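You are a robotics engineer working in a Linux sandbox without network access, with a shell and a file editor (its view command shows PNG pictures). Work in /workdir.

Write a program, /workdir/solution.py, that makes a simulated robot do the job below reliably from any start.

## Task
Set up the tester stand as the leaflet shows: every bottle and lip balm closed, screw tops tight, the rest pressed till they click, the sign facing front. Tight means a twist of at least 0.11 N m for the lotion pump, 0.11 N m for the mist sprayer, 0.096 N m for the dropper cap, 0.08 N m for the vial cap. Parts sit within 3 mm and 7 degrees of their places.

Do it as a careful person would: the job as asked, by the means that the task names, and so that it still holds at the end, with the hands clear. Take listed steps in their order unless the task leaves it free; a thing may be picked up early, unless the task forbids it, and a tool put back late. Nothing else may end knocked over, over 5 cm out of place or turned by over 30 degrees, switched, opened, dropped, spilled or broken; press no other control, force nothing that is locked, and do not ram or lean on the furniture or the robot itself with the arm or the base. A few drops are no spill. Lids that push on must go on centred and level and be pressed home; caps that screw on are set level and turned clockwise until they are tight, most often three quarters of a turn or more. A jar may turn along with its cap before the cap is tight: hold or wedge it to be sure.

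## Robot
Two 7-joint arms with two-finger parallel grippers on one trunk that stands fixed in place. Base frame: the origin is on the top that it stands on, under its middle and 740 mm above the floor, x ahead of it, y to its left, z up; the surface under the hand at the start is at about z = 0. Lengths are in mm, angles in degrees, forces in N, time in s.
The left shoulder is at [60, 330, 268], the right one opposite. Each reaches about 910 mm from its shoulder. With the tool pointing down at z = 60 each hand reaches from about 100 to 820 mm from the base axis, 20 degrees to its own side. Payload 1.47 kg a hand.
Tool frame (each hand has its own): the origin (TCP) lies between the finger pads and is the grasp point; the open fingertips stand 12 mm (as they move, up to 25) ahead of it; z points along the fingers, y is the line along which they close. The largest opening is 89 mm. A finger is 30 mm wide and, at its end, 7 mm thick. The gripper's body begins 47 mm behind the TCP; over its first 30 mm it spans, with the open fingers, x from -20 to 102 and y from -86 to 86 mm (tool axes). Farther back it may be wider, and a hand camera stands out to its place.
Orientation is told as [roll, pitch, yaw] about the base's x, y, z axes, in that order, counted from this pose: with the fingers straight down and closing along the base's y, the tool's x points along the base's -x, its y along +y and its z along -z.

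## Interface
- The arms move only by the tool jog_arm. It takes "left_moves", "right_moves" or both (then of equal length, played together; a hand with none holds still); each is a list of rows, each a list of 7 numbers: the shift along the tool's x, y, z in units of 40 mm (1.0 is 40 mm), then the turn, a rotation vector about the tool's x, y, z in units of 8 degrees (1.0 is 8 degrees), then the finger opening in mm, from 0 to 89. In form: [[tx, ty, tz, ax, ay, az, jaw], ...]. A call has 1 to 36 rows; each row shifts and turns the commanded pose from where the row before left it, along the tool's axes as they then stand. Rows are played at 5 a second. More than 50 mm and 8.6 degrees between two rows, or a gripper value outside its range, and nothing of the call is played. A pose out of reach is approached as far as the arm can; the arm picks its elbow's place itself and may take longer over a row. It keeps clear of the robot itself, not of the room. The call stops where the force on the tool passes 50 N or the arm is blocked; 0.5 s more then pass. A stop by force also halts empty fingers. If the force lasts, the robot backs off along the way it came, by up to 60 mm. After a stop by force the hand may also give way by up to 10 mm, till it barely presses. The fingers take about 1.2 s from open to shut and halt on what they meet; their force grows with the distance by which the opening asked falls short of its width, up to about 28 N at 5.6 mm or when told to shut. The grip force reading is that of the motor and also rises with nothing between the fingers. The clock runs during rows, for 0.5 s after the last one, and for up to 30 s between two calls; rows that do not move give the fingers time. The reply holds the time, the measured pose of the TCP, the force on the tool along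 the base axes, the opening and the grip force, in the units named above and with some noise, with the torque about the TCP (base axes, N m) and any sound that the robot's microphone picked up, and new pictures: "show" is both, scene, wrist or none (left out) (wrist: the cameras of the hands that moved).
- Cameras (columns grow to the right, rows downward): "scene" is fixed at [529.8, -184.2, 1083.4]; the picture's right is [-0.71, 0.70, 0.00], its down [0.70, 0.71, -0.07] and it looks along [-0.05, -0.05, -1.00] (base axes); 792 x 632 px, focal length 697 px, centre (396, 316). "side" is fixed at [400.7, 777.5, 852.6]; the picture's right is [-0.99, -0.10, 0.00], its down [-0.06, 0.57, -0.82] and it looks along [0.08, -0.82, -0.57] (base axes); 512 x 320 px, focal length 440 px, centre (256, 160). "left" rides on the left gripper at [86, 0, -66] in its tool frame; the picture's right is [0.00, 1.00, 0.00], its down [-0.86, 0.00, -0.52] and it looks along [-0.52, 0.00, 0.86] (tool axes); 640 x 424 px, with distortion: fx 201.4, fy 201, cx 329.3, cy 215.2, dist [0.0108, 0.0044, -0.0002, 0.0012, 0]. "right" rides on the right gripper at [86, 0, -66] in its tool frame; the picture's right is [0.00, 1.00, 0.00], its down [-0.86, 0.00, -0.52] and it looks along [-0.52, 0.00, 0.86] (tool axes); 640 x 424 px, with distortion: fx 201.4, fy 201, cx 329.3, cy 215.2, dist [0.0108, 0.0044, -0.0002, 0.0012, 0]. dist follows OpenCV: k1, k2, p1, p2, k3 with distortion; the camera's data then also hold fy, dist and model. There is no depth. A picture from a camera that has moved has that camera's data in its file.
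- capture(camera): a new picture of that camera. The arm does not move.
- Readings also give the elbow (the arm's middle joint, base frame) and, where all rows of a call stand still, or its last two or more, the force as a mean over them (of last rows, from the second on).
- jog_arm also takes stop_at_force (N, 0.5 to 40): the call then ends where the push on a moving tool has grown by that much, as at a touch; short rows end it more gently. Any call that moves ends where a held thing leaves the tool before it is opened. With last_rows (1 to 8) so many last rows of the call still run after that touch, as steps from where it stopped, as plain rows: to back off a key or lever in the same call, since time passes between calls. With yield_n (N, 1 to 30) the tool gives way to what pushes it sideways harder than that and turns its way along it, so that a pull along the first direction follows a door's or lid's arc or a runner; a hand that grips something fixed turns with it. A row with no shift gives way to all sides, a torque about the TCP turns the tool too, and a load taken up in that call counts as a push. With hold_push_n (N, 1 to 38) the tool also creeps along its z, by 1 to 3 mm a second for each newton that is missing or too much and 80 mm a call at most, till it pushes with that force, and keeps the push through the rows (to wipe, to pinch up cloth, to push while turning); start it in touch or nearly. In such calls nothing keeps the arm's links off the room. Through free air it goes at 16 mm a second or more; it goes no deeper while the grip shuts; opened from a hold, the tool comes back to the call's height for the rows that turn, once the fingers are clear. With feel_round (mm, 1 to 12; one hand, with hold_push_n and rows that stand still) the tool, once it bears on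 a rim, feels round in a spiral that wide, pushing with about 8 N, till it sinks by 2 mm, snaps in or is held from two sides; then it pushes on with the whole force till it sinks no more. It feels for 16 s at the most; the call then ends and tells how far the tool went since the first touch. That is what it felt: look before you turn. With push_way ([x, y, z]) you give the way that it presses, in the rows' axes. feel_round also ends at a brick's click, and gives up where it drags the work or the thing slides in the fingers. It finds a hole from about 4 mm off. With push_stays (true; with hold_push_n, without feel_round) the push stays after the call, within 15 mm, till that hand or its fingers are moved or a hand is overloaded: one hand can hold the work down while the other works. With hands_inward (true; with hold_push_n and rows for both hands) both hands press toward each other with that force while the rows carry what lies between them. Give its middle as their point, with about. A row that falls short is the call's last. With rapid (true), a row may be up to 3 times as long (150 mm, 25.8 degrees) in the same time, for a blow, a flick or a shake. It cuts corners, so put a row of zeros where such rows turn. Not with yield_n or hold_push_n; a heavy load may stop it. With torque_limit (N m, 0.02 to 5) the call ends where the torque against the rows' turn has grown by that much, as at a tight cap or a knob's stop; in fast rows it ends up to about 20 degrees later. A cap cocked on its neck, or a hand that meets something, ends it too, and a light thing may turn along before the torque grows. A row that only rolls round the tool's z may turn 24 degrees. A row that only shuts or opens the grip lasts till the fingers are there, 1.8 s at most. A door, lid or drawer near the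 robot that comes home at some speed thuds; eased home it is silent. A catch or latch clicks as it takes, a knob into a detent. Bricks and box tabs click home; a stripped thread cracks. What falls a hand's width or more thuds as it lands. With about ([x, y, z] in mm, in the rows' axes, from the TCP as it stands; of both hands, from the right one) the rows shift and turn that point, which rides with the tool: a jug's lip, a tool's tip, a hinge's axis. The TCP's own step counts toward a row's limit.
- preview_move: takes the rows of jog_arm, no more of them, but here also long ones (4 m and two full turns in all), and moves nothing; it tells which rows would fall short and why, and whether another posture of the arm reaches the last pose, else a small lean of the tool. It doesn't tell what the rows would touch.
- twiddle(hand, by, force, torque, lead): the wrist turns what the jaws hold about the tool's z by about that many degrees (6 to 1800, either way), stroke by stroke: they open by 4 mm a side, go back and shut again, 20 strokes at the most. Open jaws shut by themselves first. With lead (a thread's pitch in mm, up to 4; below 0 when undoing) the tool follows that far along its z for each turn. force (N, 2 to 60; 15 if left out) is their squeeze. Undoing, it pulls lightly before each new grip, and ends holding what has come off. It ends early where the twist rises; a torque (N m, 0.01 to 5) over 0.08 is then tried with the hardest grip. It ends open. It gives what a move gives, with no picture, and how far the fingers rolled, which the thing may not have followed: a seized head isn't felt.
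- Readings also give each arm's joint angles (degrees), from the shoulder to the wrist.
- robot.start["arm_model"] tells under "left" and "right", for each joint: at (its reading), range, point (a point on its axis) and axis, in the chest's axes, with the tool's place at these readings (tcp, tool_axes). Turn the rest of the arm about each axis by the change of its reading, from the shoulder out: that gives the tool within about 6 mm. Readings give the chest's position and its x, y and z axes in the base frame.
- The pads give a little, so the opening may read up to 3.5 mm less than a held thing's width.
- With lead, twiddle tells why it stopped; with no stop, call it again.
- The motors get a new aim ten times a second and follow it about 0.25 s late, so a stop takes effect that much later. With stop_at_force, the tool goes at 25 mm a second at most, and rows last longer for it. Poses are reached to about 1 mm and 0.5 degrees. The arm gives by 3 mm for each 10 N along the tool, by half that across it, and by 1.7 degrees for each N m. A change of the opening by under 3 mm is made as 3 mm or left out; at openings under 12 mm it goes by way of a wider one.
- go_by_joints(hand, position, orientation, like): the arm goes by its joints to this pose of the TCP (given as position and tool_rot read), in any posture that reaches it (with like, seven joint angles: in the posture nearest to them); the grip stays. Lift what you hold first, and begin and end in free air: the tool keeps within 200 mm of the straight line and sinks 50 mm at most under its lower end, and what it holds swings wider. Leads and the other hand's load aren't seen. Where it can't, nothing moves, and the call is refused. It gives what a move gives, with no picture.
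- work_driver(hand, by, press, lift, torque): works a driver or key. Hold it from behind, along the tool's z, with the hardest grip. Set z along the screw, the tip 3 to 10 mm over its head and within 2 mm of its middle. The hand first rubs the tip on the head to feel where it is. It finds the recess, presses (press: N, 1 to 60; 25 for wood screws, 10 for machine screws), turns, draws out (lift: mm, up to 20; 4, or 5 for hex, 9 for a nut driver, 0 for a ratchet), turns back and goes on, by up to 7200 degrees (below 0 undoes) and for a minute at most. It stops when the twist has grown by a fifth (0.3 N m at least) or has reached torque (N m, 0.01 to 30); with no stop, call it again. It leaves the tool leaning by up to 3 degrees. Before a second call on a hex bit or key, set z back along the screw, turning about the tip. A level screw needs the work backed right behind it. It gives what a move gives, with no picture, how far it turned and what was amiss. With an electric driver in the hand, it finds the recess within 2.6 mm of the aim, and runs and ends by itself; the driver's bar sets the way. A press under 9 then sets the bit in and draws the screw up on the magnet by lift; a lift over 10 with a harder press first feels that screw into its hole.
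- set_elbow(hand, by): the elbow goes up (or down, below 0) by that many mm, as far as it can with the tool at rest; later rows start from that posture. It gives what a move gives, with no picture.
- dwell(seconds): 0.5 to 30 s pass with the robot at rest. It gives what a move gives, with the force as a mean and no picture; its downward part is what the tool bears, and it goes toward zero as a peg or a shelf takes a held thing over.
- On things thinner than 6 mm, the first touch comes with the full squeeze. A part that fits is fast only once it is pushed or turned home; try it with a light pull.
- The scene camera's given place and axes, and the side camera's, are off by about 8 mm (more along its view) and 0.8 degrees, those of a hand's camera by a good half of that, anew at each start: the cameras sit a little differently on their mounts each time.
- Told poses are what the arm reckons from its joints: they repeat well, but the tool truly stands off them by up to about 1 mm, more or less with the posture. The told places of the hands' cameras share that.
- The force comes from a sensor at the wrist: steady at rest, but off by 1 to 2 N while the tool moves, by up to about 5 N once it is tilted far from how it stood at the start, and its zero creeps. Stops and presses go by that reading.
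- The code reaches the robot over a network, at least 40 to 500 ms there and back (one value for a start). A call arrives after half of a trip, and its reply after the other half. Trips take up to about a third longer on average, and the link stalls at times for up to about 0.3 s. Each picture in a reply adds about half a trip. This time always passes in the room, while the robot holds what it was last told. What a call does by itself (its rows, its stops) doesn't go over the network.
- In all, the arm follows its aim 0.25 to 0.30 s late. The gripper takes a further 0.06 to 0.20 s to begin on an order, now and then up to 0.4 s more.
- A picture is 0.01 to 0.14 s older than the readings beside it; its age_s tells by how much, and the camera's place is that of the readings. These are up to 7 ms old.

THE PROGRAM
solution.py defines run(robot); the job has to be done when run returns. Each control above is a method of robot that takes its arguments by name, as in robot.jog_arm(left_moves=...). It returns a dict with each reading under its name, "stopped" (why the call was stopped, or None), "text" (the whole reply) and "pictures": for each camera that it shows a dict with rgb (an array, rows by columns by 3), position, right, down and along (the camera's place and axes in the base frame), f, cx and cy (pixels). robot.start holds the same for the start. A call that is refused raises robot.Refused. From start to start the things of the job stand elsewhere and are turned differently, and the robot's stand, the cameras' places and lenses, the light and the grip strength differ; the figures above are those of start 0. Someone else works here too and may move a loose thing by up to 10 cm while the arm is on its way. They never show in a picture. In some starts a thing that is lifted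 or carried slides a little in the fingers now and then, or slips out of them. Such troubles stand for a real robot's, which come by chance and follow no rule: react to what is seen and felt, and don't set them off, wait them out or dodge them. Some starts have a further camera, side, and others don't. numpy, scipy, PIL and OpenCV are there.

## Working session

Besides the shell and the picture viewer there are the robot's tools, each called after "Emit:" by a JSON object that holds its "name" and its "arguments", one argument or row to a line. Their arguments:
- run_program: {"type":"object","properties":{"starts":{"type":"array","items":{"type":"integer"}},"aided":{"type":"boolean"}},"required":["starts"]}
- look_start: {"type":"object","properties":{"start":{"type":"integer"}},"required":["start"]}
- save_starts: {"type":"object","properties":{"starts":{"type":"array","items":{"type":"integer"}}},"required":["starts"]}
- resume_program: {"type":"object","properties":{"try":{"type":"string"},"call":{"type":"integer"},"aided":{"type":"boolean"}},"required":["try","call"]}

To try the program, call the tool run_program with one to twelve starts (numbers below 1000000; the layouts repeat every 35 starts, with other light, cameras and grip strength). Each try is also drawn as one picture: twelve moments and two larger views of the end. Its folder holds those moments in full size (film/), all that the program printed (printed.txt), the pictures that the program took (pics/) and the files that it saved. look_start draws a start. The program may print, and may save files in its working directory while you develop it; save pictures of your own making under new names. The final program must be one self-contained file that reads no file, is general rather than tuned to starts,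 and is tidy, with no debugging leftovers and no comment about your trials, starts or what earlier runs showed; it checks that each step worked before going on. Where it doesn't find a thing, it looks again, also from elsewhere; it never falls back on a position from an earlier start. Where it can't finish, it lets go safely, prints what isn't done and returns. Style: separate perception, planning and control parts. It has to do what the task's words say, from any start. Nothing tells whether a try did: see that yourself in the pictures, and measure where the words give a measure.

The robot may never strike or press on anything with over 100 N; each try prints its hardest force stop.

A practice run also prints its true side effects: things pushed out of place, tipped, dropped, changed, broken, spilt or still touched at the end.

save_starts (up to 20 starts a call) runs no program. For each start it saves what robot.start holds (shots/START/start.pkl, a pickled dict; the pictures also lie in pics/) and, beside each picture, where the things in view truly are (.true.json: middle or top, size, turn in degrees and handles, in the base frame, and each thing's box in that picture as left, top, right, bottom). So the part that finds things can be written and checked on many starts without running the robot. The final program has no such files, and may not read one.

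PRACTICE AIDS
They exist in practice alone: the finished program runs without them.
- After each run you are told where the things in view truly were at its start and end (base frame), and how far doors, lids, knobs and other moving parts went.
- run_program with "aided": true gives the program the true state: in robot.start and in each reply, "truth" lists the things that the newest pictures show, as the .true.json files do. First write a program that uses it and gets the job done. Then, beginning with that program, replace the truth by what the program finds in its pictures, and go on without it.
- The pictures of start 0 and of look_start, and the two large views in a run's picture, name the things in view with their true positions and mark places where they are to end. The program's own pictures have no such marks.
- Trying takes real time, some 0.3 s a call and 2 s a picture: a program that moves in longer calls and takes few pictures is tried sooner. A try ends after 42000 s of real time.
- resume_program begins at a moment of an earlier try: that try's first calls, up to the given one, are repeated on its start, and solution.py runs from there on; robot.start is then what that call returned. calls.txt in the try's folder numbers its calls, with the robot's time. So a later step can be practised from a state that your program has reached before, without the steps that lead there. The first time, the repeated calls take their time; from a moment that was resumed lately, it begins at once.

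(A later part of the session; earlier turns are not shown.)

View /workdir/runs/041_start65/film.png

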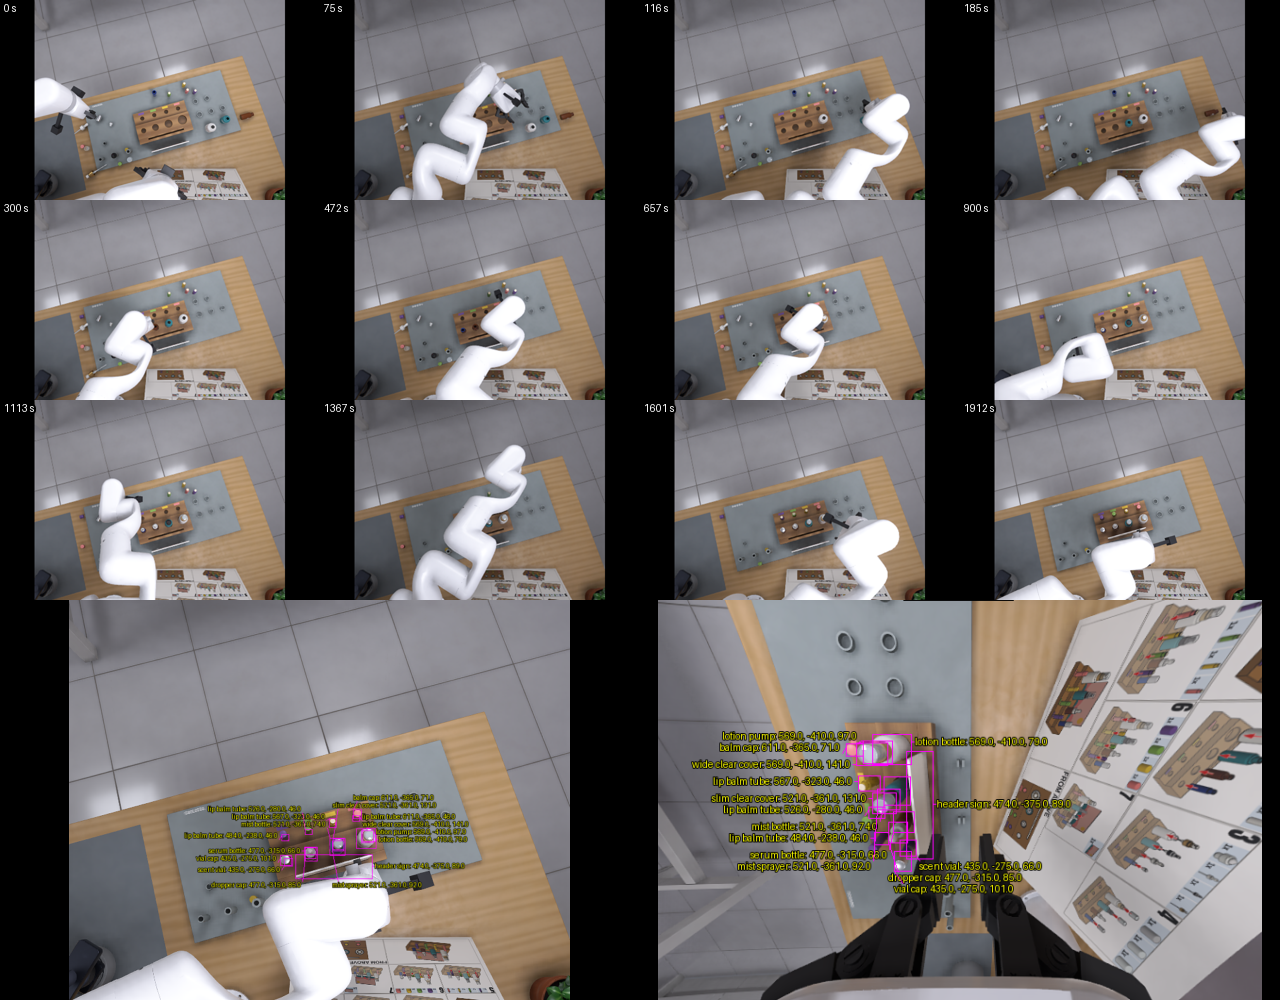

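View /workdir/runs/041_start72/film.png

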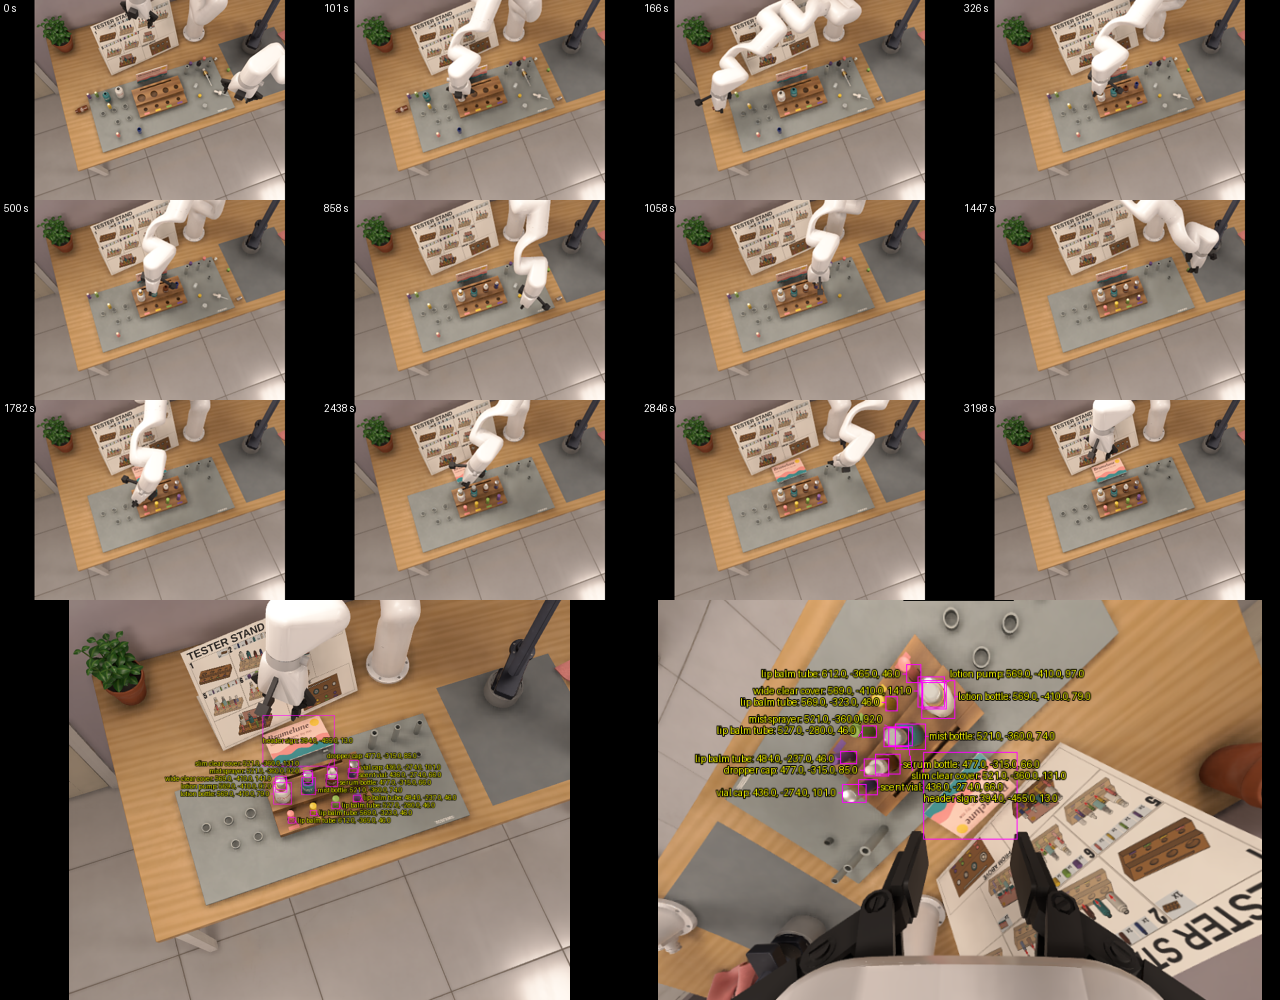

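```bash
cd /workdir/runs; ls 041_start65/pics | tail -70 | tr '\n' ' '; echo; tail -75 041_start65/calls.txt | tr '\n' ';'; cat /workdir/dev/fr.py /workdir/dev/fl.py
```

```text
879_right.json 879_right.png 881_right.json 881_right.png 883_right.json 883_right.png 885_right.json 885_right.png 889_right.json 889_right.png 896_right.json 896_right.png 900_right.json 900_right.png 903_right.json 903_right.png 906_right.json 906_right.png 908_right.json 908_right.png 913_right.json 913_right.png 916_right.json 916_right.png 918_right.json 918_right.png 920_right.json 920_right.png 926_right.json 926_right.png 930_right.json 930_right.png 932_right.json 932_right.png 934_right.json 934_right.png 937_right.json 937_right.png 939_right.json 939_right.png 944_right.json 944_right.png 947_right.json 947_right.png 950_right.json 950_right.png 952_right.json 952_right.png 958_right.json 958_right.png 962_right.json 962_right.png 974_right.json 974_right.png 976_right.json 976_right.png 978_right.json 978_right.png 985_right.json 985_right.png 987_right.json 987_right.png 989_right.json 989_right.png 995_right.json 995_right.png 997_right.json 997_right.png 999_right.json 999_right.png 
1052 1788.9 s jog_arm;1053 1789.8 s go_by_joints;1054 1790.0 s capture;1055 1791.6 s jog_arm;1056 1791.7 s capture;1057 1793.5 s jog_arm;1058 1794.9 s jog_arm;1059 1796.3 s jog_arm;1060 1797.4 s jog_arm;1061 1797.5 s capture;1062 1800.3 s go_by_joints;1063 1802.9 s go_by_joints;1064 1805.0 s go_by_joints;1065 1805.1 s capture;1066 1807.8 s jog_arm;1067 1807.9 s capture;1068 1810.9 s jog_arm;1069 1811.0 s capture;1070 1813.1 s jog_arm;1071 1814.1 s jog_arm;1072 1819.7 s jog_arm;1073 1821.0 s jog_arm;1074 1822.0 s jog_arm;1075 1822.1 s capture;1076 1823.9 s jog_arm;1077 1825.5 s go_by_joints;1078 1827.0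 s go_by_joints;1079 1828.8 s jog_arm;1080 1828.9 s capture;1081 1830.9 s jog_arm;1082 1833.9 s jog_arm;1083 1835.5 s jog_arm;1084 1837.4 s jog_arm;1085 1839.0 s jog_arm;1086 1840.3 s jog_arm;1087 1841.3 s jog_arm;1088 1843.0 s jog_arm;1089 1845.6 s go_by_joints;1090 1847.4 s go_by_joints;1091 1847.5 s capture;1092 1849.0 s go_by_joints;1093 1851.3 s go_by_joints;1094 1852.7 s go_by_joints;1095 1854.7 s go_by_joints;1096 1854.8 s capture;1097 1857.8 s jog_arm;1098 1860.1 s go_by_joints;1099 1860.2 s capture;1100 1865.3 s jog_arm;1101 1865.4 s capture;1102 1868.0 s jog_arm;1103 1869.2 s jog_arm;1104 1870.7 s jog_arm;1105 1872.3 s jog_arm;1106 1872.5 s capture;1107 1874.4 s go_by_joints;1108 1874.5 s capture;1109 1879.5 s jog_arm;1110 1879.6 s capture;1111 1883.2 s jog_arm;1112 1883.3 s capture;1113 1885.7 s jog_arm;1114 1890.1 s jog_arm;1115 1890.9 s jog_arm;1116 1891.8 s jog_arm;1117 1895.0 s jog_arm;1118 1897.0 s jog_arm;1119 1900.1 s jog_arm;1120 1902.6 s jog_arm;1121 1904.9 s jog_arm;1122 1907.7 s jog_arm;1123 1909.0 s jog_arm;1124 1910.5 s jog_arm;1125 1910.7 s capture;1126 1912.3 s go_by_joints;"""Development only: views of a final-build run, with tool poses from the cameras' data."""
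from rl import *
import glob
class Final:
    def __init__(s,run):
        s.dir=sorted(glob.glob(f'/workdir/runs/{run}*'))[0];s.lens={c:np.zeros(10) for c in('left','right')}
        s.files={int(f.split('/')[-1].split('_')[0]):f for f in glob.glob(s.dir+'/pics/*.json')};s.ns=sorted(n for n in s.files if n)
    def view(s,n,width):
        f=s.files[n];p=json.load(open(f));p['rgb']=cv2.imread(f[:-4]+'png')[:,:,::-1].copy();name=f.split('_')[-1][:-5]
        r,dn,a=(np.array(p[k]) for k in('right','down','along'));c,sn=np.cos(np.radians(31.1)),np.sin(np.radians(31.1))
        x=-c*dn-sn*a;z=-sn*dn+c*a;T=make_pose(np.c_[x,r,z],np.array(p['position'])-86*x+66*z)
        return View(p,s.lens[name],hand_screens(T,width),T,width)
"""Development only: lists the pictures of a final-build run with the call number, time and TCP (stand frame-ish)."""
import sys,glob,json,numpy as np
d=sorted(glob.glob(f'/workdir/runs/{sys.argv[1]}*'))[0]
calls=[l.split() for l in open(d+'/calls.txt')];caps=[c for c in calls if c[-1]=='capture']
fs=sorted(glob.glob(d+'/pics/*.json'),key=lambda x:int(x.split('/')[-1].split('_')[0]));fs=[f for f in fs if not f.split('/')[-1].startswith('000')]
t0,t1=float(sys.argv[2]),float(sys.argv[3])
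for c,f in zip(caps,fs):
    if t0<=float(c[1])<=t1:
        j=json.load(open(f));r,dn,a=(np.array(j[k]) for k in('right','down','along'))
        x=-0.86*dn-0.52*a;z=-0.52*dn+0.86*a;tcp=np.array(j['position'])-86*x+66*z
        print(c[0],c[1],f.split('/')[-1][:-5],tcp.round(),'z',z.round(2),'x',x.round(2))
print(len(caps),len(fs))
```

```bash
cd /workdir/dev; cat src/c_things.py; cat src/g_scout.py
```

```text
from b_robot import *
# ======================================================================================================================
# MODELS: the things. The stand's frame has its origin on the bench under the stand's middle, x along the rows of holes
# from the lotion's end, and y towards the back.
# ======================================================================================================================

MAT, MAT_TOP = (-360.0, 360.0, -180.0, 140.0), 8.0
STAND_HALF_LENGTH, STAND_HALF_DEPTH, STAND_STEP, LOW_TOP, HIGH_TOP = 130.0, 75.2, -15.2, 30.0, 50.0
BACK_ROW, FRONT_ROW, SLOT_ROW = 16.4, -43.6, 60.5
SLOT_HALF_LENGTH, SLOT_HALF_WIDTH = 86.0, 3.7
POSTS = [(186, 89.7, 8.2, 5.3, 95), (252, 89.7, 8.2, 5.3, 82), (318.2, 89.7, 8.2, 5.3, 66), (295.2, 21.6, 8.2, 5.3, 20),
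         (-185, -55.3, 11.8, 9.1, 16), (-245, -55.3, 11.8, 9.1, 16), (-185, 11.8, 14, 11.2, 16),
         (-245, 11.8, 11.8, 9.1, 16), (-305, 11.8, 11.8, 9.1, 16)]                      # x, y, radius, bore, top
MAT_PRINT = (258.0, 328.0, -175.0, -154.0)
# From the robot's base, along the stand's axes: the robot's mat, and the bench from its two near edges as far as parts
# are looked for.
ROBOT_MAT, BENCH = (-168.0, 500.0, -305.0, 77.0), (-1105.0, -60.0, -358.0, 200.0)
WALL = 515.0                                     # y of the pin board behind the bench
LEAFLET_WIDTH, LEAFLET_HEIGHT, LEAFLET_SLOPE = 420.0, 297.0, 60.0


@dataclass(frozen=True, eq=False)
class Kind:
    """A part. Its own frame has the origin at its foot and z along its axis."""

    name: str
    profile: tuple                               # (z, radius) from foot to top
    paints: tuple                                # (z up to which it holds, paint) from foot to top
    band: tuple                                  # the z range that the fingers close on
    reach: float                                 # the lowest z that the fingers may reach while it is set in place
    home: tuple                                  # where its foot belongs, in the stand's frame
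    on: str = ""                                 # the part that it closes
    travel: float = 0.0                          # how far it is screwed or pressed down from where it first rests
    twist: float = 0.0                           # N m that make it tight; 0 if it has no thread
    mouth: tuple = ()                            # (z, radius) of its opening
    rings: tuple = ()                            # (z, radius) of further circles that show as edges
    length: float = 0.0                          # only for the flat sign: its extent along x

    @cached_property
    def height(self):
        return self.profile[-1][0]

    @cached_property
    def middle(self):
        return float(np.mean(self.band))

    @cached_property
    def width(self):
        return 2 * float(np.interp(self.middle, *np.transpose(self.profile)))

    @cached_property
    def short(self):
        """Whether it is about as long as it is wide, so that it is hard to tell which way it points."""
        return self.height < 35

    @cached_property
    def clear(self):
        return self.paints[-1][1] == "clear"

    @cached_property
    def is_cap(self):
        """Whether it is a plain cup that shows a mouth at its foot."""
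        return self.mouth[:1] == (0,)

    @cached_property
    def stands(self):
        """Whether it can stand on its foot without a holder."""
        return self.profile[0][1] > 5

    @cached_property
    def flanks(self):
        """(slant of its axis, height of its middle) for each way in which it can lie on level ground."""
        corners, found = np.array(self.profile, float), []
        while len(corners) > 1:
            slopes = azimuth(corners[1:] - corners[0])
            end = 1 + np.flatnonzero(slopes > slopes.max() - 0.01)[-1]
            side, slope = corners[end] - corners[0], slopes.max()
            if np.linalg.norm(side) > 4.5:
                found.append((90 - slope, (corners[0] - [self.middle, 0]) @ direction(slope + 90)[:2]))
            corners = corners[end:]
        return found

    @cached_property
    def rims(self):
        """(z, radius) of the circles at which the profile has a sharp corner, or a ring shows for another reason."""
        corners = np.array([(self.profile[0][0], 0), *self.profile, (self.height, 0)], float)
        sharp = angle_between(*[np.diff(corners, axis=0)[part] for part in (slice(None, -1), slice(1, None))]) > 50
        return [corner for corner in corners[1:-1][sharp] if corner[1] > 4] + list(self.rings)

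    @lru_cache(maxsize=None)
    def skin(self, spacing, slimmer=0.0):
        if self.length:
            half = max(self.width / 2 - slimmer, 0.1)
            return box(-self.length / 2, self.length / 2, -half, half, 0, self.height, spacing)
        return lathe([(z, max(radius - slimmer, 1.0)) for z, radius in self.profile], spacing)


def bottle(name, paint, radius, shoulder, neck_start, neck, height, bore, across):
    bulge = (0.3 * shoulder + 0.7 * neck_start, 0.75 * radius + 0.25 * neck)
    profile = ((0, radius - 0.6), (4, radius), (shoulder, radius), bulge, (neck_start, neck), (height, neck))
    return Kind(name, profile, ((height, paint),), (shoulder - 22, shoulder), 22, (across, BACK_ROW, 34),
                mouth=(height, bore))


COLOURS = ("pink", "yellow", "green", "purple")
KINDS = {kind.name: kind for kind in [
    bottle("lotion bottle", "white", 19.7, 67.5, 77.3, 10.3, 89.7, 8, -92),
    bottle("mist bottle", "teal", 16.7, 60.5, 68, 8.8, 80, 6.5, -24),
    bottle("serum bottle", "amber", 14, 46, 52, 8.5, 64, 5.7, 40),
    bottle("scent vial", "blue", 10.3, 51.3, 51.8, 8.1, 64, 5.5, 98),
    Kind("lotion pump", ((0, 2), (53.5, 2), (59.6, 4.6), (69.2, 4.6), (69.2, 13.3), (83.5, 13.3), (83.5, 9.6),
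                         (92.5, 9.6), (92.5, 3), (94.5, 3), (94.5, 7.6), (106.2, 7.6)),
         ((69.1, "white"), (94, "gold"), (106.2, "white")), (70, 83.5), 67, (-92, BACK_ROW, 43.5), "lotion bottle",
         6.2, 0.11),
    Kind("mist sprayer", ((0, 2), (43.4, 2), (49.3, 4.2), (59.6, 4.2), (59.6, 11.8), (73.5, 11.8), (73.5, 8.2),
                          (81.5, 8.2), (81.5, 3.3), (84.8, 3.3), (84.8, 5.8), (96.6, 5.8)),
         ((59.5, "white"), (96.6, "black")), (60, 73.5), 55, (-24, BACK_ROW, 43.7), "mist bottle", 6.2, 0.11),
    Kind("dropper cap", ((0, 1.1), (7.2, 2.9), (44.8, 2.9), (44.8, 11.4), (58.4, 11.4), (58.4, 5.6), (67, 5.6),
                         (73.7, 6.6), (81, 6.6), (84.2, 3.8)), ((44.7, "clear"), (84.2, "white")),
         (45, 58.4), 42, (40, BACK_ROW, 43), "serum bottle", 6.2, 0.096, rings=((84.2, 3.8),)),
    Kind("roller insert", ((0, 5), (7.7, 5.3), (7.7, 7.5), (14.8, 7.5), (17.5, 4.5), (17.8, 3.6), (21, 1.5)),
         ((17.8, "white"), (21, "silver")), (7.7, 14.8), 7, (98, BACK_ROW, 90.2), "scent vial", 1.1,
         rings=((14.8, 7.5), (16.9, 4.3))),
    Kind("wide cover", ((0, 12.3), (25, 12.3), (26.9, 11.8)), ((26.9, "clear"),),
         (2, 25), 2, (-92, BACK_ROW, 127.5), "lotion pump", 1.2),
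    Kind("slim cover", ((0, 10.85), (25, 10.85), (26.9, 10.3)), ((26.9, "clear"),),
         (2, 25), 2, (-24, BACK_ROW, 117.6), "mist sprayer", 1.1),
    Kind("vial cap", ((0, 10.3), (29, 10.3)), ((29, "silver"),),
         (2, 29), 2, (98, BACK_ROW, 86.5), "roller insert", 6.2, 0.08, mouth=(0, 8.2), rings=((0, 8.2),)),
    *[Kind(f"{colour} tube", ((0, 7.6), (1.2, 8.4), (46.7, 8.4), (46.7, 6.8), (59, 6.8), (60, 6)),
           ((0.5, colour), (7.5, "white"), (59.1, colour), (60, "white")), (25, 46.7), 20,
           (-90 + 60 * i, FRONT_ROW, 16), rings=((7.6, 8.4), (59, 6.8))) for i, colour in enumerate(COLOURS)],
    *[Kind(f"{colour} cap", ((0, 8.65), (17, 8.65)), ((17, colour),),
           (2, 17), 2, (-90 + 60 * i, FRONT_ROW, 62.7), f"{colour} tube", 1.2, mouth=(0, 7), rings=((0, 7),))
      for i, colour in enumerate(COLOURS)],
    Kind("sign", ((0, 2), (110, 2)), ((110, "pink"),), (85, 110), 60, (0, SLOT_ROW, 34), length=170),
]}                                               # in the leaflet's order
COVERS = ("wide cover", "slim cover")
HOLES = {"lotion bottle": 21.0, "mist bottle": 18.0, "serum bottle": 15.0, "scent vial": 11.3,
         **{f"{colour} tube": 9.3 for colour in COLOURS}}                                # radius, by what stands in it


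def beneath(name):
    """A part and all that it sits on, from the top down."""
    return [name, *beneath(KINDS[name].on)] if name else []


@lru_cache(maxsize=None)
def stack(name, raised=0.0):
    """A part in its place, or raised above it, as one body with all that it sits on. Its own foot is the origin."""
    kind = KINDS[name]
    if not kind.on:
        return kind
    base = stack(kind.on)
    below = np.array(base.profile) - [kind.home[2] + raised - KINDS[kind.on].home[2], 0]
    skirt = next(i for i, (z, radius) in enumerate(kind.profile) if radius >= np.interp(z + 0.01, *below.T) - 1)
    cut = kind.profile[skirt][0] - 0.01
    profile = [*map(tuple, below[below[:, 0] < cut]), (cut, np.interp(cut, *below.T)), *kind.profile[skirt:]]
    return replace(kind, profile=tuple(profile), rings=tuple(ring for ring in kind.rings if ring[0] > cut + 1))


@dataclass
class World:
    """What is known: the poses of the stand, the leaflet (the middle of its lower edge) and the parts."""

    stand: np.ndarray
    leaflet: np.ndarray = None
    parts: dict = field(default_factory=dict)
    seated: set = field(default_factory=set)     # the parts that sit in the stand
    closed: set = field(default_factory=set)     # those of them that are screwed tight or pressed home
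    missing: set = field(default_factory=set)    # the parts that were not seen where they were thought to be
    sure: dict = field(default_factory=dict)     # by what a held cap's open end has been told: sight or touch

    def home(self, name):
        """Where a part belongs: on the part that it closes if that is seated, else by the stand's measures."""
        kind = KINDS[name]
        if kind.on in self.seated:
            return shifted(self.parts[kind.on], UP * (kind.home[2] - KINDS[kind.on].home[2]))
        return self.stand @ upright(kind.home)

    def middle(self, name):
        return carry(self.parts[name], UP * KINDS[name].middle)

    def others(self, *names):
        return [(name, pose) for name, pose in self.parts.items() if name not in names]

    def swap(self, a, b):
        """Notes that two parts were taken for each other."""
        self.parts = {{a: b, b: a}.get(name, name): pose for name, pose in self.parts.items()}
        self.missing = {{a: b, b: a}.get(name, name) for name in self.missing}

    def mark_lost(self, name):
        self.seated.discard(name)
        self.closed.discard(name)
        self.sure.pop(name, None)
        self.missing.add(name)

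    def shut_off(self, point):
        """Whether a point lies inside the stand, under the leaflet or off the bench."""
        areas = [(self.stand if point[2] < LOW_TOP else None,
                  (-STAND_HALF_LENGTH, STAND_HALF_LENGTH, -STAND_HALF_DEPTH, STAND_HALF_DEPTH)),
                 (self.leaflet, (-LEAFLET_WIDTH / 2, LEAFLET_WIDTH / 2, 0, LEAFLET_HEIGHT))]
        return (any(outside(carry(np.linalg.inv(pose), point), area) < 2 for pose, area in areas if pose is not None)
                or outside(point @ self.stand[:3, :3], BENCH) > 4)

    def ground(self, points):
        """Height of the mat or the bench under points."""
        return self.stand[2, 3] + MAT_TOP * (outside(carry(np.linalg.inv(self.stand), points), MAT) < 0)
from f_control import *
# ======================================================================================================================
# CONTROL: looking for things
# ======================================================================================================================


class Scout:
    """Moves the hands' cameras about to keep the world up to date."""

    ROUNDS = ({"left": ((210, -50), (330, -60), (350, 110)),
               "right": ((-320, -20), (-170, -20), (-20, -40), (120, 0), (240, 60))},
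              {"left": ((420, 10), (290, 150), (270, -130)),
               "right": ((-390, 90), (-250, -130), (-230, 110), (-60, -140), (90, -140), (170, 130))})
    OVER_PARTS, OVER_LEAFLET, LOOKING_JAW = 120.0, 280.0, 56.0

    def __init__(self, rig):
        self.rig, self.looks = rig, dict.fromkeys(KINDS, 0)

    @property
    def world(self):
        return self.rig.world

    def look_at(self, hand, points, sights, distance, room, screens=Screens()):
        """Views of the points from about these directions; those that cannot be had are left out."""
        views = []
        hand.rise()
        hand.set_jaw(max(hand.jaw, self.LOOKING_JAW))
        for sight in sights:
            joints = plan_view(hand.arm, room, hand.joints, hand.opening, points, sight, distance, screens)
            try:
                if joints is not None:
                    self.rig.travel(hand, joints, room)
                    views.append(self.rig.view(hand.side))
            except Trouble as trouble:
                print(f"A view is left out: {trouble}.")
        return views

    def look_down(self, hand, spots):
        """Views from well above spots on the bench."""
        room = self.rig.room(hand, blanket=self.OVER_LEAFLET if self.world.leaflet is None else self.OVER_PARTS)
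        return [view for spot in spots for view in self.look_at(hand, spot[None], [-UP], 250.0, room)]

    def look_round(self, spots):
        """Views of the whole bench."""
        views = []
        for hand in self.rig.hands:
            if hand is self.rig.right or self.world.parts:
                self.rig.park(self.rig.other(hand))
            views += self.look_down(hand, carry(self.world.stand, [(x, y, MAT_TOP) for x, y in spots[hand.side]]))
        return views

    def first_glance(self):
        """Finds the stand roughly in the first pictures, or else in new ones from higher up."""
        rig = self.rig
        views = [rig.as_view(camera, picture) for camera, picture in rig.robot.start["pictures"].items()]
        for _ in range(3):
            stand = spot_stand(views)
            if stand is not None:
                return World(stand, find_leaflet(views, stand))
            for hand in rig.hands:
                hand.glide(shifted(hand.pose, UP * 50))
            views = [rig.view(camera) for camera in ("scene", "left", "right")]
        raise Trouble("the stand is not to be seen")

    def survey(self):
        """Finds the stand, the leaflet and the parts, and calibrates the hands' cameras on the stand's edges."""
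        rig, views = self.rig, []
        world, lenses = self.first_glance(), [hand.lens for hand in rig.hands]
        rig.world = world
        for spots in self.ROUNDS:
            views += self.look_round(spots)
            world.stand, share = fit_stand_afresh(views, world.stand, world_screens(world), lenses)
            print("CALIBRATE", f"{share:.2f}", world.stand[:3, 3], *[lens.round(2).tolist() for lens in lenses])  # DEBUG
            leaflet = find_leaflet(views, world.stand)
            world.leaflet = world.leaflet if leaflet is None else leaflet
            self.find(views, [name for name in KINDS if name not in world.parts])
            print("SURVEY", world.missing, {n: carry(np.linalg.inv(world.stand), world.middle(n)).round().tolist() + [round(azimuth(p[:3, 2])) * int(is_lying(p)), round(angle_between(p[:3, 2], UP))] for n, p in world.parts.items()})  # DEBUG
            if share > 0.5 and leaflet is not None and not world.missing:
                break
        if share < 0.4 or world.leaflet is None:
            raise Trouble("the stand and the leaflet cannot be measured")
        room = rig.room(rig.right, blanket=self.OVER_PARTS if world.missing else Room.NOTHING)
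        for across, heading, elevation in ((60, 150, -50), (60, 60, -70), (-60, 10, -50), (-40, -90, -60)):
            point = carry(world.stand, [(across, 0, HIGH_TOP)])
            views += self.look_at(rig.right, point, [world.stand[:3, :3] @ direction(heading, elevation)], 150.0, room)
        world.stand, _ = fit_stand(views, world.stand, world_screens(world), (3, 3, 0.3, 0.5), (3, 2, 1.5, 1.5), lenses)
        print("CALIBRATE", f"{_:.2f}", world.stand[:3, 3], *[lens.round(2).tolist() for lens in lenses])  # DEBUG

    def find(self, views, wanted, centre=None, radius=np.inf):
        """Updates the world from the views, searching them afresh for the wanted parts."""
        world = self.world
        if not views:
            return
        if "sign" in wanted:
            pose = sign_pose(views, world)
            world.missing = world.missing - {"sign"} if pose is not None else world.missing | {"sign"}
            world.parts.update({} if pose is None else {"sign": pose})
        take_stock(views, world, [name for name in wanted if name != "sign"], centre, radius)

    def look_closely(self, hand, name):
        """Views of a loose part from two sides, of a lying one towards its ends; of a short one from a third side.

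        Each time that a part is looked at anew, the sides are turned on a little.
        """
        world, kind = self.world, KINDS[name]
        pose, middle = world.parts[name], world.middle(name)
        across = pose[:3, 2] if is_lying(pose) else np.cross(UP, middle - hand.arm.shoulder)
        first = azimuth(pose[:3, 1] if kind.length else across) + (0, 25, -25)[self.looks[name] % 3]
        sides = (0, 90, 180) if kind.short else (0, 180)
        self.looks[name] += 1
        distance = 150.0 if kind.short or is_lying(pose) else 200.0
        return self.look_at(hand, carry(pose, kind.skin(12)), direction(first + np.array(sides), -55.0), distance,
                            self.rig.room(hand), world_screens(world, name))

    def look_at_seated(self, hand, name):
        """Views of a part in the stand from two sides."""
        world = self.world
        sights = direction(azimuth(world.stand[:3, 1]) + np.array([-30, 50]), -50.0)
        return self.look_at(hand, carry(world.parts[name], KINDS[name].skin(12)), sights, 160.0, self.rig.room(hand),
                            world_screens(world, name))

    def search(self, names):
        """Looks for missing parts: first around where they were, then all over the bench."""
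        world, hand = self.world, self.rig.right
        for name in names:
            if name in world.missing and name in world.parts:
                centre = world.middle(name) * [1, 1, 0]
                self.rig.park(self.rig.left)
                self.find(self.look_down(hand, centre + ring(70, MAT_TOP, 3)), [name], centre, 160)
        for spots in self.ROUNDS:
            if world.missing & set(names):
                self.find(self.look_round(spots), list(world.missing))

    def locate(self, hand, name):
        """Makes sure where a loose part is and how it lies. If it is seen nowhere else, it is sought where it was.

        There single views count too, since a part that rocks or rolls is in a different place in each.
        """
        world = self.world
        known, was = world.parts.get(name), world.middle(name) if name in world.parts else np.full(3, np.inf)
        for looks_left in range(3, -1, -1):
            if looks_left:
                self.search([name])
            elif name in world.missing and known is not None:
                world.parts[name] = known
            if name not in world.parts or looks_left and name in world.missing:
                continue
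            self.rig.park(self.rig.other(hand))
            before, views = world.middle(name), self.look_closely(hand, name)
            self.find(views, [name], before, 60)
            for view in views[::-1]:
                if name in world.missing and np.linalg.norm(before - was) < 30:
                    self.find([view], [name], before, 20)
            print("LOCATE", name, self.world.missing, carry(np.linalg.inv(self.world.stand), self.world.middle(name)), self.world.middle(name) - before, f"h{azimuth(self.world.parts[name][:3, 2]):.0f} t{angle_between(self.world.parts[name][:3, 2], UP):.0f}")  # DEBUG
            if name not in world.missing and np.linalg.norm(world.middle(name) - before) < 30:
                return
        raise Trouble(f"the {name} is not to be found")
```

```bash
cd /workdir/dev; cat src/e_planning.py | head -420
```

```text
from d4_judge import *
# ======================================================================================================================
# PLANNING: free space
# ======================================================================================================================


class Room:
    """Height maps of all that a hand or an arm must stay clear of, grown by several margins."""

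    CELL, CORNER, SHAPE = 2.0, np.array([-420.0, -1080.0]), (760, 1080)
    MARGINS = (1.5, 3.0, 5.0, 8.0, 12.0)
    FINGER_COST = np.array([np.inf, 9.0, 4.0, 1.0, 0.3, 0.0])        # by the number of margins that are kept
    BODY_COST = np.array([np.inf, np.inf, 12.0, 4.0, 1.0, 0.0])
    CLOSING_COST = np.array([np.inf, 12.0, 0.0])
    COARSE, ARM_MARGINS = 4, (62.0, 76.0, 95.0)
    ARM_COST = np.array([np.inf, 6.0, 1.5, 0.0])
    NOTHING = -200.0

    def __init__(self, world, parts, others, blanket=NOTHING, handled=""):
        """parts: (name, pose) of the things to keep clear of; others: balls of the arm that stands still;
        blanket: a height to keep above everywhere; handled: a part that the open fingers may come close to."""
        self.world, self.others = world, others
        self.options = {}                        # the free ways to have a grip, as far as they have been worked out
        furniture, ground = self.furniture(world)
        heights = np.maximum(furniture, np.float32(blanket))
        for name, pose in parts:
            if name not in beneath(handled):
                self.paint(heights, carry(pose, KINDS[name].skin(1.6)))
        self.beside = [heights.flatten(), self.grown(heights, self.MARGINS[0], self.CELL).ravel()]
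        for name, pose in parts:
            if name in beneath(handled):
                self.paint(heights, carry(pose, KINDS[name].skin(1.6, 3.0 * (name == handled))))
        coarse = cv2.dilate(heights, np.ones((self.COARSE,) * 2), anchor=(0, 0))[::self.COARSE, ::self.COARSE]
        coarse = np.maximum(coarse, MAT_TOP)
        self.arm_maps = [self.grown(coarse, margin, self.CELL * self.COARSE).ravel() for margin in self.ARM_MARGINS]
        for side in (-1, 1):
            self.paint(heights, lathe([(330, 66)], 1.6) + SHOULDER * [1, side, 0])
        self.maps = [np.maximum(self.grown(heights, margin, self.CELL), ground).ravel() for margin in self.MARGINS]

    _furniture = {}

    @classmethod
    def furniture(cls, world):
        """The heights of what stands fixed, and those down to which a finger may come on the mat and on the bench."""
        key = np.round(world.stand, 1).tobytes(), np.asarray(world.leaflet, float).tobytes()
        if key not in cls._furniture:
            cells = cls.CORNER + cls.CELL * (np.indices(cls.SHAPE, np.float32).transpose(1, 2, 0) + 0.5)
            heights = np.full(cls.SHAPE, cls.NOTHING, np.float32)
            heights[(cells - world.stand[:2, 3]) @ world.stand[:2, 1] > WALL] = 2000
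            for radius, top in TRUNK:
                heights[np.linalg.norm(cells, axis=2) < radius] = top
            ends = (-STAND_HALF_LENGTH, STAND_HALF_LENGTH)
            cls.paint(heights, carry(world.stand, sheet(*ends, -STAND_HALF_DEPTH, STAND_STEP, LOW_TOP, 1.4)))
            cls.paint(heights, carry(world.stand, sheet(*ends, STAND_STEP, STAND_HALF_DEPTH, HIGH_TOP, 1.4)))
            for x, y, radius, _, top in POSTS:
                cls.paint(heights, carry(world.stand, lathe([(top, radius)], 1.4) + [x, y, 0]))
            board = sheet(-LEAFLET_WIDTH / 2 - 5, LEAFLET_WIDTH / 2 + 5, -5, LEAFLET_HEIGHT + 60, 8, 1.4)
            board = board @ turn(0, LEAFLET_SLOPE).T
            board[:, 2] = np.minimum(board[:, 2], LEAFLET_HEIGHT * np.sin(np.radians(LEAFLET_SLOPE)) + 10)
            if world.leaflet is not None:
                cls.paint(heights, carry(world.leaflet, board))
            on_mat = outside((cells - world.stand[:2, 3]) @ world.stand[:2, :2], MAT) < 2
            cls._furniture = {key: (heights, np.float32(world.stand[2, 3] + MAT_TOP * on_mat + 0.5))}
        return cls._furniture[key]

    @classmethod
    def cells(cls, points, coarse=1):
        rows, columns = cls.SHAPE[0] // coarse, cls.SHAPE[1] // coarse
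        i = ((points[..., 0] - np.float32(cls.CORNER[0])) / (cls.CELL * coarse)).astype(np.int32).clip(0, rows - 1)
        j = ((points[..., 1] - np.float32(cls.CORNER[1])) / (cls.CELL * coarse)).astype(np.int32).clip(0, columns - 1)
        return i * columns + j

    @classmethod
    def paint(cls, heights, points):
        np.maximum.at(heights.ravel(), cls.cells(points), points[:, 2].astype(np.float32))

    @staticmethod
    def grown(heights, margin, cell):
        layers = []
        for across, above in ((1.0, 0.55), (0.75, 1.0)):
            radius = across * margin / cell
            grid = np.arange(-int(radius + 0.3), int(radius + 0.3) + 1)
            disc = (np.hypot(*np.meshgrid(grid, grid)) <= radius + 0.3).astype(np.uint8)
            layers.append(cv2.dilate(heights, disc) + np.float32(above * margin))
        return np.maximum(*layers)

    def kept(self, points, maps, coarse=1):
        """For each set of points, how many of the margins all of them keep."""
        cells, heights = self.cells(points, coarse), points[..., 2]
        count, doubtful = np.full(len(points), len(maps)), np.arange(len(points))
        for layer in maps[::-1]:
            doubtful = doubtful[(heights[doubtful] < layer[cells[doubtful]]).any(1)]
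            count[doubtful] -= 1
        return count

    def top_near(self, point):
        """The height of the highest thing within a hand's width of a point."""
        return self.arm_maps[0][self.cells(point, self.COARSE)] - self.ARM_MARGINS[0]

    def hand_cost(self, poses, opening):
        """How tight the hand stands at each of these poses; infinite where it would touch."""
        fingers, body = hand_points(opening)
        poses = poses.astype(np.float32)
        cost = self.FINGER_COST[self.kept(carry(poses, fingers), self.maps)]
        free = np.flatnonzero(np.isfinite(cost))
        points = carry(poses[free], body)
        cost[free] += self.BODY_COST[self.kept(points, self.maps)]
        cost[free[points[..., 2].min(1, initial=np.inf) < self.world.stand[2, 3] + MAT_TOP + 7]] = np.inf
        return cost

    def closing_cost(self, poses, width):
        """For each pose, how likely the fingers are to catch a neighbour of the handled part as they close on it."""
        points = carry(poses.astype(np.float32), np.vstack(hand_points(round(width))))
        return self.CLOSING_COST[self.kept(points, self.beside)]

    def lets_slide(self, points):
        """Whether these points of the handled part keep off all else."""
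        return self.kept(points[None].astype(np.float32), self.beside[:1])[0] == 1

    def fits(self, pose, opening):
        return np.isfinite(self.hand_cost(pose[None], opening)[0])

    def arm_cost(self, arm, joints):
        """How awkward each posture is; infinite where the arm would touch the room, itself or the other arm."""
        balls, slack = arm.balls(joints).astype(np.float32), arm.slack(joints)
        elbow, wrist, hand = arm.ELBOW_BALL, arm.WRIST_BALL, arm.HAND_BALL
        cost = self.ARM_COST[self.kept(balls[:, 1:hand], self.arm_maps, self.COARSE)]
        cost += 0.25 * beyond(slack, 15, np.inf) + 0.15 * beyond(joints[:, 3], 50, 150)
        cost += 0.05 * beyond(joints[:, 4], -90, 90) + 0.08 * beyond(joints[:, 5], 5, 110)
        cost += 0.01 * beyond(balls[:, wrist, 2] - balls[:, elbow, 2], -np.inf, 0)
        cost += 0.02 * beyond(balls[:, elbow, 2], 420, np.inf)
        sine, cosine = np.sin(np.radians(joints)), np.cos(np.radians(joints))
        from_singular = np.hypot(sine[:, [1, 5]], cosine[:, [2, 4]])
        cost += 10 * beyond(from_singular, 0.5, np.inf).sum(1)
        own = np.minimum(nearest(balls[:, hand:], balls[:, :wrist]), nearest(balls[:, wrist:], balls[:, :elbow]))
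        cost += 0.2 * beyond(own, 148, np.inf)
        from_pillar = balls[:, -2] - arm.shoulder
        cost += 0.6 * beyond(np.linalg.norm(np.maximum(from_pillar, [-np.inf, -np.inf, 0]), axis=1), 160, np.inf)
        folded = (joints[:, 3] < 32) | (joints[:, 3] > 165) | (joints[:, 5] > 128) | (own < 132)
        cost[(slack < 4) | folded | (nearest(balls, self.others[None]) < 145)] = np.inf
        for posture in arm.refused:
            likeness = np.abs(joints - posture).max(1)
            cost += np.where(likeness < 8, np.inf, 12.0 * (likeness < 25))
        return cost

    def clears(self, poses, load):
        """For each pose, whether a load (points in the tool frame) stays above everything."""
        return self.kept(carry(poses.astype(np.float32), load), self.maps) > 1

    def roomy(self, poses, opening, load):
        """For each pose, whether the hand and its load (points in the tool frame) are well clear of everything."""
        points = carry(poses.astype(np.float32), np.vstack([*hand_points(opening), load]))
        floor = np.maximum(self.maps[-1][self.cells(points)], self.world.stand[2, 3] + MAT_TOP + 12)
        return (points[..., 2] > floor).all(1)

    def passable(self, arm, joints, opening, load, ends):
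        """Whether arm, hand and load are well clear in all these postures; near the two ends, just clear will do."""
        if not np.isfinite(self.arm_cost(arm, joints)).all():
            return False
        poses = arm.tool(joints)
        tight = poses[~self.roomy(poses, opening, load)]
        near = np.linalg.norm(tight[:, None, :3, 3] - ends, axis=2).min(1) < 50
        return near.all() and np.isfinite(self.hand_cost(tight, opening)).all() and self.clears(tight, load).all()


# ======================================================================================================================
# PLANNING: ways through free air
# ======================================================================================================================

NO_LOAD = np.zeros((0, 3))


def swing_samples(arm, start, end, spacing):
    """Postures along a swing of the joints, so many that the hand moves by about spacing mm between two."""
    marks = arm.balls(np.linspace(start, end, 13))[:, arm.WRIST_BALL:]
    return np.linspace(start, end, int(12 * np.linalg.norm(np.diff(marks, axis=0), axis=2).max() / spacing) + 2)


def legs(start, end, span):
    """Splits a swing of the joints into legs of about span degrees, short enough for the robot to take as they are.

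    The legs end, if they can, where the arm is not near a singular posture, since the robot may refuse to go there.
    """
    path = np.linspace(start, end, 61)
    stride = int(60 * span / max(np.max(np.abs(end - start) * [1, 1, 1, 1, 1, 1, 0.55]), span))
    regular = (np.abs(path[:, 1]) > 6) & (np.abs(path[:, 5]) > 12)
    stops = [0]
    while stops[-1] + stride < 60:
        ahead = stops[-1] + stride + np.array(sorted(range(-stride // 2, stride // 2), key=abs))
        stops.append(next((i for i in ahead if stops[-1] < i < 60 and regular[i]), ahead[0]))
    return [*path[stops[1:]], end]


def route(arm, room, start, end, opening, load=NO_LOAD):
    """Postures to swing through, from start to end, or None where no way is found.

    Trees of free swings are grown from both ends, through postures that stray farther and farther, till they meet.
    """
    ends = arm.tool(np.array([start, end]))[:, :3, 3]

    def passable(joints):
        return room.passable(arm, joints, opening, load, ends)

    cramped = not passable(start[None])

    def free(a, b):
        samples = swing_samples(arm, a, b, 12)
        samples = samples[min(4 if cramped and a is start else 1, len(samples) - 1):]
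        return passable(samples[::-7]) and passable(samples)

    def link(tree, via):
        nearby = sorted(tree[1:], key=lambda path: travel_cost(path[-1], via))[:3]
        return next((path for path in [tree[0], *nearby] if free(path[-1], via)), None)

    def straightened(way):
        if len(way) < 3:
            return way[1:]
        last = next(i for i in range(len(way) - 1, 0, -1) if i == 1 or free(way[0], way[i]))
        return [way[last], *straightened(way[last:])]

    if free(start, end):
        return [end]
    rng, trees = np.random.default_rng(0), ([[start]], [[end]])
    for count, spread in enumerate(np.r_[np.linspace(8, 50, 200), np.full(1000, 30)]):
        a, b = (tree[rng.integers(len(tree)) * (count > 100)][-1] for tree in trees)
        via = a + rng.uniform(0, 1) * (b - a) + rng.normal(0, spread, 7)
        if passable(via[None]):
            first, last = paths = [link(tree, via) for tree in trees]
            if first and last:
                return straightened([*first, via, *last[::-1]])
            for tree, path in zip(trees, paths):
                tree += [[*path, via]] if path else []
    return None


def can_reach(arm, room, start, pose):
    """Whether the arm stays clear of everything, itself included, while the tool goes straight to a pose."""
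    track, kept = arm.follow(start[None], between(arm.tool(start), pose, 6))
    return kept[0] and np.isfinite(room.arm_cost(arm, track[0, 1::2])).all()


def way_up(arm, room, start, opening, load, least):
    """How far the tool should go straight up to be well clear of everything, as far as the arm can follow."""
    pose, rise = arm.tool(start), 0.0
    while rise < least or rise < 300 and not room.roomy(shifted(pose, UP * rise)[None], opening, load)[0]:
        track, kept = arm.follow(start[None], shifted(pose, UP * (rise + 15))[None])
        start = track[0, -1]
        if not kept[0] or arm.slack(start) < 2 or rise >= 30 and np.isinf(room.arm_cost(arm, start[None])[0]):
            break
        rise += 15
    return rise


@dataclass
class Stroke:
    """A working pose, and the pose straight above from which the hand comes down to it."""

    low: np.ndarray
    high: np.ndarray
    joints: np.ndarray                           # the posture at the high pose
    opening: float
    cost: float


def travel_cost(joints, start):
    change = np.abs(joints - start)
    return 0.012 * change[..., :4].max(-1) + 0.006 * change[..., 4:].max(-1)


def alike(a, b):
    """Whether two tool poses put the fingers in about the same places."""
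    return any(max(apart(a, b @ upright(np.zeros(3), roll))) < 25 for roll in (0.0, 180.0))


def stroke_to(arm, room, low, opening, start, load=NO_LOAD, turn_by=0.0):
    """The best way down to a pose, or None. With turn_by, the tool must also be able to turn that far there."""
    joints = arm.postures(low)
    cost = room.arm_cost(arm, joints) + travel_cost(joints, start) if len(joints) else np.zeros(0)
    best = np.argsort(cost)[:14]
    joints = joints[best[np.isfinite(cost[best])]]
    if not len(joints):
        return None
    points = carry(low, np.vstack([hand_points(opening)[0], load]))
    rises = max(room.top_near(low[:3, 3]) + 22 - points[:, 2].min(), 50) + np.arange(0, 61, 20)
    rise = rises[room.roomy(shifted(low, UP * rises[:, None]), opening, load).argmax()]
    high = shifted(low, UP * rise)
    track, kept = arm.follow(joints, between(low, high, int(rise / 30) + 1))
    tried = np.concatenate([joints[:, None], track], 1)
    if turn_by:
        more, also = arm.follow(joints, low @ upright(np.zeros(3), steps(0, turn_by, 10)[1:]))
        tried, kept = np.concatenate([tried, more], 1), kept & also
    cost = room.arm_cost(arm, tried.reshape(-1, 7)).reshape(len(joints), -1).max(1) + travel_cost(track[:, -1], start)
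    cost += sum(18.0 for pose in arm.in_vain if alike(pose, low)) + np.where(kept, 0, np.inf)
    best = cost.argmin()
    return Stroke(low, high, track[best, -1], opening, cost[best]) if np.isfinite(cost[best]) else None


def plan_view(arm, room, start, opening, points, sight, distance, screens):
    """The best posture from which the hand's camera sees the points, from about that direction and distance."""
    heading, tilt, far = (a.ravel() for a in np.meshgrid(np.arange(0.0, 360, 15), CAMERA_TILT + np.arange(-36, 50, 12),
                                                         distance * np.array([1, 1.12, 1.3, 1.5, 1.8, 2.2])))
    axes = tool_axes(heading, tilt)
    sights = axes @ turn(1, -CAMERA_TILT)[:, 2]
    eyes = points.mean(0) - far[:, None] * sights
    poses = make_pose(axes, eyes - axes @ CAMERA_PLACE)
    costs = 0.08 * angle_between(sights, sight) + 0.035 * (far - distance)
    clear = np.flatnonzero(room.roomy(poses, opening, NO_LOAD))
    best, limit = None, np.inf
    for i in clear[np.argsort(costs[clear])]:
        if costs[i] > limit - 0.7:
            break
        extra = costs[i] + 10 * screens.hide(eyes[i], points).mean()
        joints = arm.postures(poses[i]) if extra < limit - 0.7 else []
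        if len(joints):
            cost = room.arm_cost(arm, joints) + travel_cost(joints, start) + extra
            if cost.min() < limit:
                best, limit = joints[cost.argmin()], cost.min()
    return best


def plan_rest(arm, room, start, places):
    """The best posture with the hand pointing about down at one of the places."""
    poses = [make_pose(tool_axes(heading, 10.0), place) for place in places for heading in np.arange(0.0, 360, 45)]
    joints = np.vstack([np.zeros((0, 7))] + [arm.postures(pose) for pose in poses])
    cost = room.arm_cost(arm, joints) + travel_cost(joints, start)
    return joints[cost.argmin()] if np.isfinite(cost).any() else None


def plan_peeks(arm, room, start, hover, opening, load, points, screens_at):
    """Two poses near hover, the farther one first, from which the hand's camera sees the points past its load."""
    forward, options = unit(hover[:3, 0] * [1, 1, 0]), []
    for height, ahead in ((h, a) for h in (3, 18, 35, 60) for a in (0, -18, 18, -36, 36)):
        pose = shifted(hover, UP * height + forward * ahead)
        if room.fits(pose, opening) and room.clears(pose[None], load)[0]:
            eye = carry(pose, CAMERA_PLACE)
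            hidden = screens_at(pose).hide(eye, points).mean()
            options.append((6 * hidden + 0.015 * np.linalg.norm(eye - points.mean(0)), pose, eye - points.mean(0)))
    pairs = [(a[0] + b[0] + 0.2 * max(20 - angle_between(a[2], b[2]), 0), a[1], b[1])
             for a in options for b in options if np.linalg.norm(a[2]) >= np.linalg.norm(b[2])]
    tightest = np.clip(room.hand_cost(hover[None], opening)[0], 4, 25)
    for _, *poses in sorted(pairs, key=lambda pair: pair[0])[:60]:
        way = np.vstack([between(a, b, 12) for a, b in zip([arm.tool(start), *poses], [*poses, hover])])
        if room.hand_cost(way, opening).max() <= tightest and room.clears(way[:-2], load).all():
            track, kept = arm.follow(start[None], way[3::4])
            if kept[0] and np.isfinite(room.arm_cost(arm, track[0])).all():
                return poses
    return [hover]


# ======================================================================================================================
# PLANNING: grips
# ======================================================================================================================

TILT_RANGE = (-60.0, 100.0)
GAPS = ((9.0, 0.0), (6.0, 0.5), (4.0, 2.0))      # room between each open finger and the part, and its cost
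CANTS = (0.0, 12.0, -12.0, 24.0, -24.0)          # by how much the jaws may be out of level, about a lying part's axis


@dataclass
class Transfer:
    """How one hand takes a part and sets it down."""

    hold: np.ndarray                             # the part's pose in the tool frame
    span: float                                  # its width between the fingers
    pick: Stroke
    place: Stroke
    cost: float


def holding(lean, foot):
    """A part's pose in the tool frame; lean is the tool's tilt while the part is upright."""
    return make_pose(tool_axes(0.0, lean).swapaxes(-1, -2), foot)


@lru_cache(maxsize=None)
def grip_table(kind):
    """All grips on a part's band: lean, the foot's place in the tool frame, and a cost for a short or skewed hold."""
    lean, across, behind = (a.ravel() for a in np.meshgrid(np.arange(-175.0, 181, 5), np.arange(-15.0, 16, 1.5),
                                                           np.arange(-3.0, 30, 1.5)))
    tip, axis = fingertip(kind.width), holding(lean, np.zeros(3))[:, :3, 2]
    foot = np.c_[across, 0 * across, tip - behind] - axis * kind.middle
    levels = steps(*kind.band, 1.0)
    line = foot[:, None] + axis[:, None] * levels[:, None]
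    inside = np.minimum(PAD_HALF_WIDTH - np.abs(line[..., 0]), np.minimum(tip - line[..., 2],
                                                                          line[..., 2] - tip + PAD_LENGTH))
    contact = np.clip(inside / 4, 0, 1).sum(1) / min(len(levels), 18)
    cost = 12 * np.clip(1 - contact, 0, 1) ** 1.5 + 0.04 * np.abs(across) + 0.02 * np.abs(behind - 12)
    stouter = kind.skin(2.0)[kind.skin(2.0)[:, 1] > kind.width / 2 + 0.5]
    x, _, z = carry(holding(lean, foot), stouter[::len(stouter) // 150 + 1]).transpose(2, 0, 1)
    good = (contact > 0.3) & ((np.abs(x) > PAD_HALF_WIDTH + 2) | (z > tip + 2)).all(1)
    return lean[good], foot[good], cost[good]


def ways_to_face(kind, pose):
    """The headings from which level jaws can close on a part, each with how far the part leans that way."""
    slant = angle_between(pose[:3, 2], UP)
    if kind.length:
        return azimuth(pose[:3, 0]) + np.array([0.0, 180.0]), np.zeros(2)
    if slant < 8 or slant > 172:
        return np.arange(0.0, 360, 10), np.full(36, 180.0 * (slant > 90))
    return azimuth(pose[:3, 2]) + np.array([0.0, 180.0]), np.array([slant, -slant])


def tool_at(kind, pose, lean, foot, heading, slant):
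    """The tool pose that holds a part, which is at pose, with the given grip."""
    axes = tool_axes(heading, lean - slant)
    middle = kind.middle
    in_tool = foot + holding(lean, foot)[..., :3, 2] * middle
    return make_pose(axes, carry(pose, UP * middle) - (axes @ in_tool[..., None])[..., 0])


def pad_bottom(poses, opening):
    """The height of the finger pads' lowest point."""
    x, y, z = PAD_HALF_WIDTH - PAD_CORNER, opening / 2 + 6, fingertip(opening) - PAD_CORNER
    corners = [(i * x, j * y, z - back) for i in (-1, 1) for j in (-1, 1) for back in (0, 36)]
    return carry(poses, corners)[..., 2].min(-1) - PAD_CORNER


def usable_grips(kind, stations, variety):
    """The few best grips for each lean that keep the fingers above the given heights at each (pose, height)."""
```

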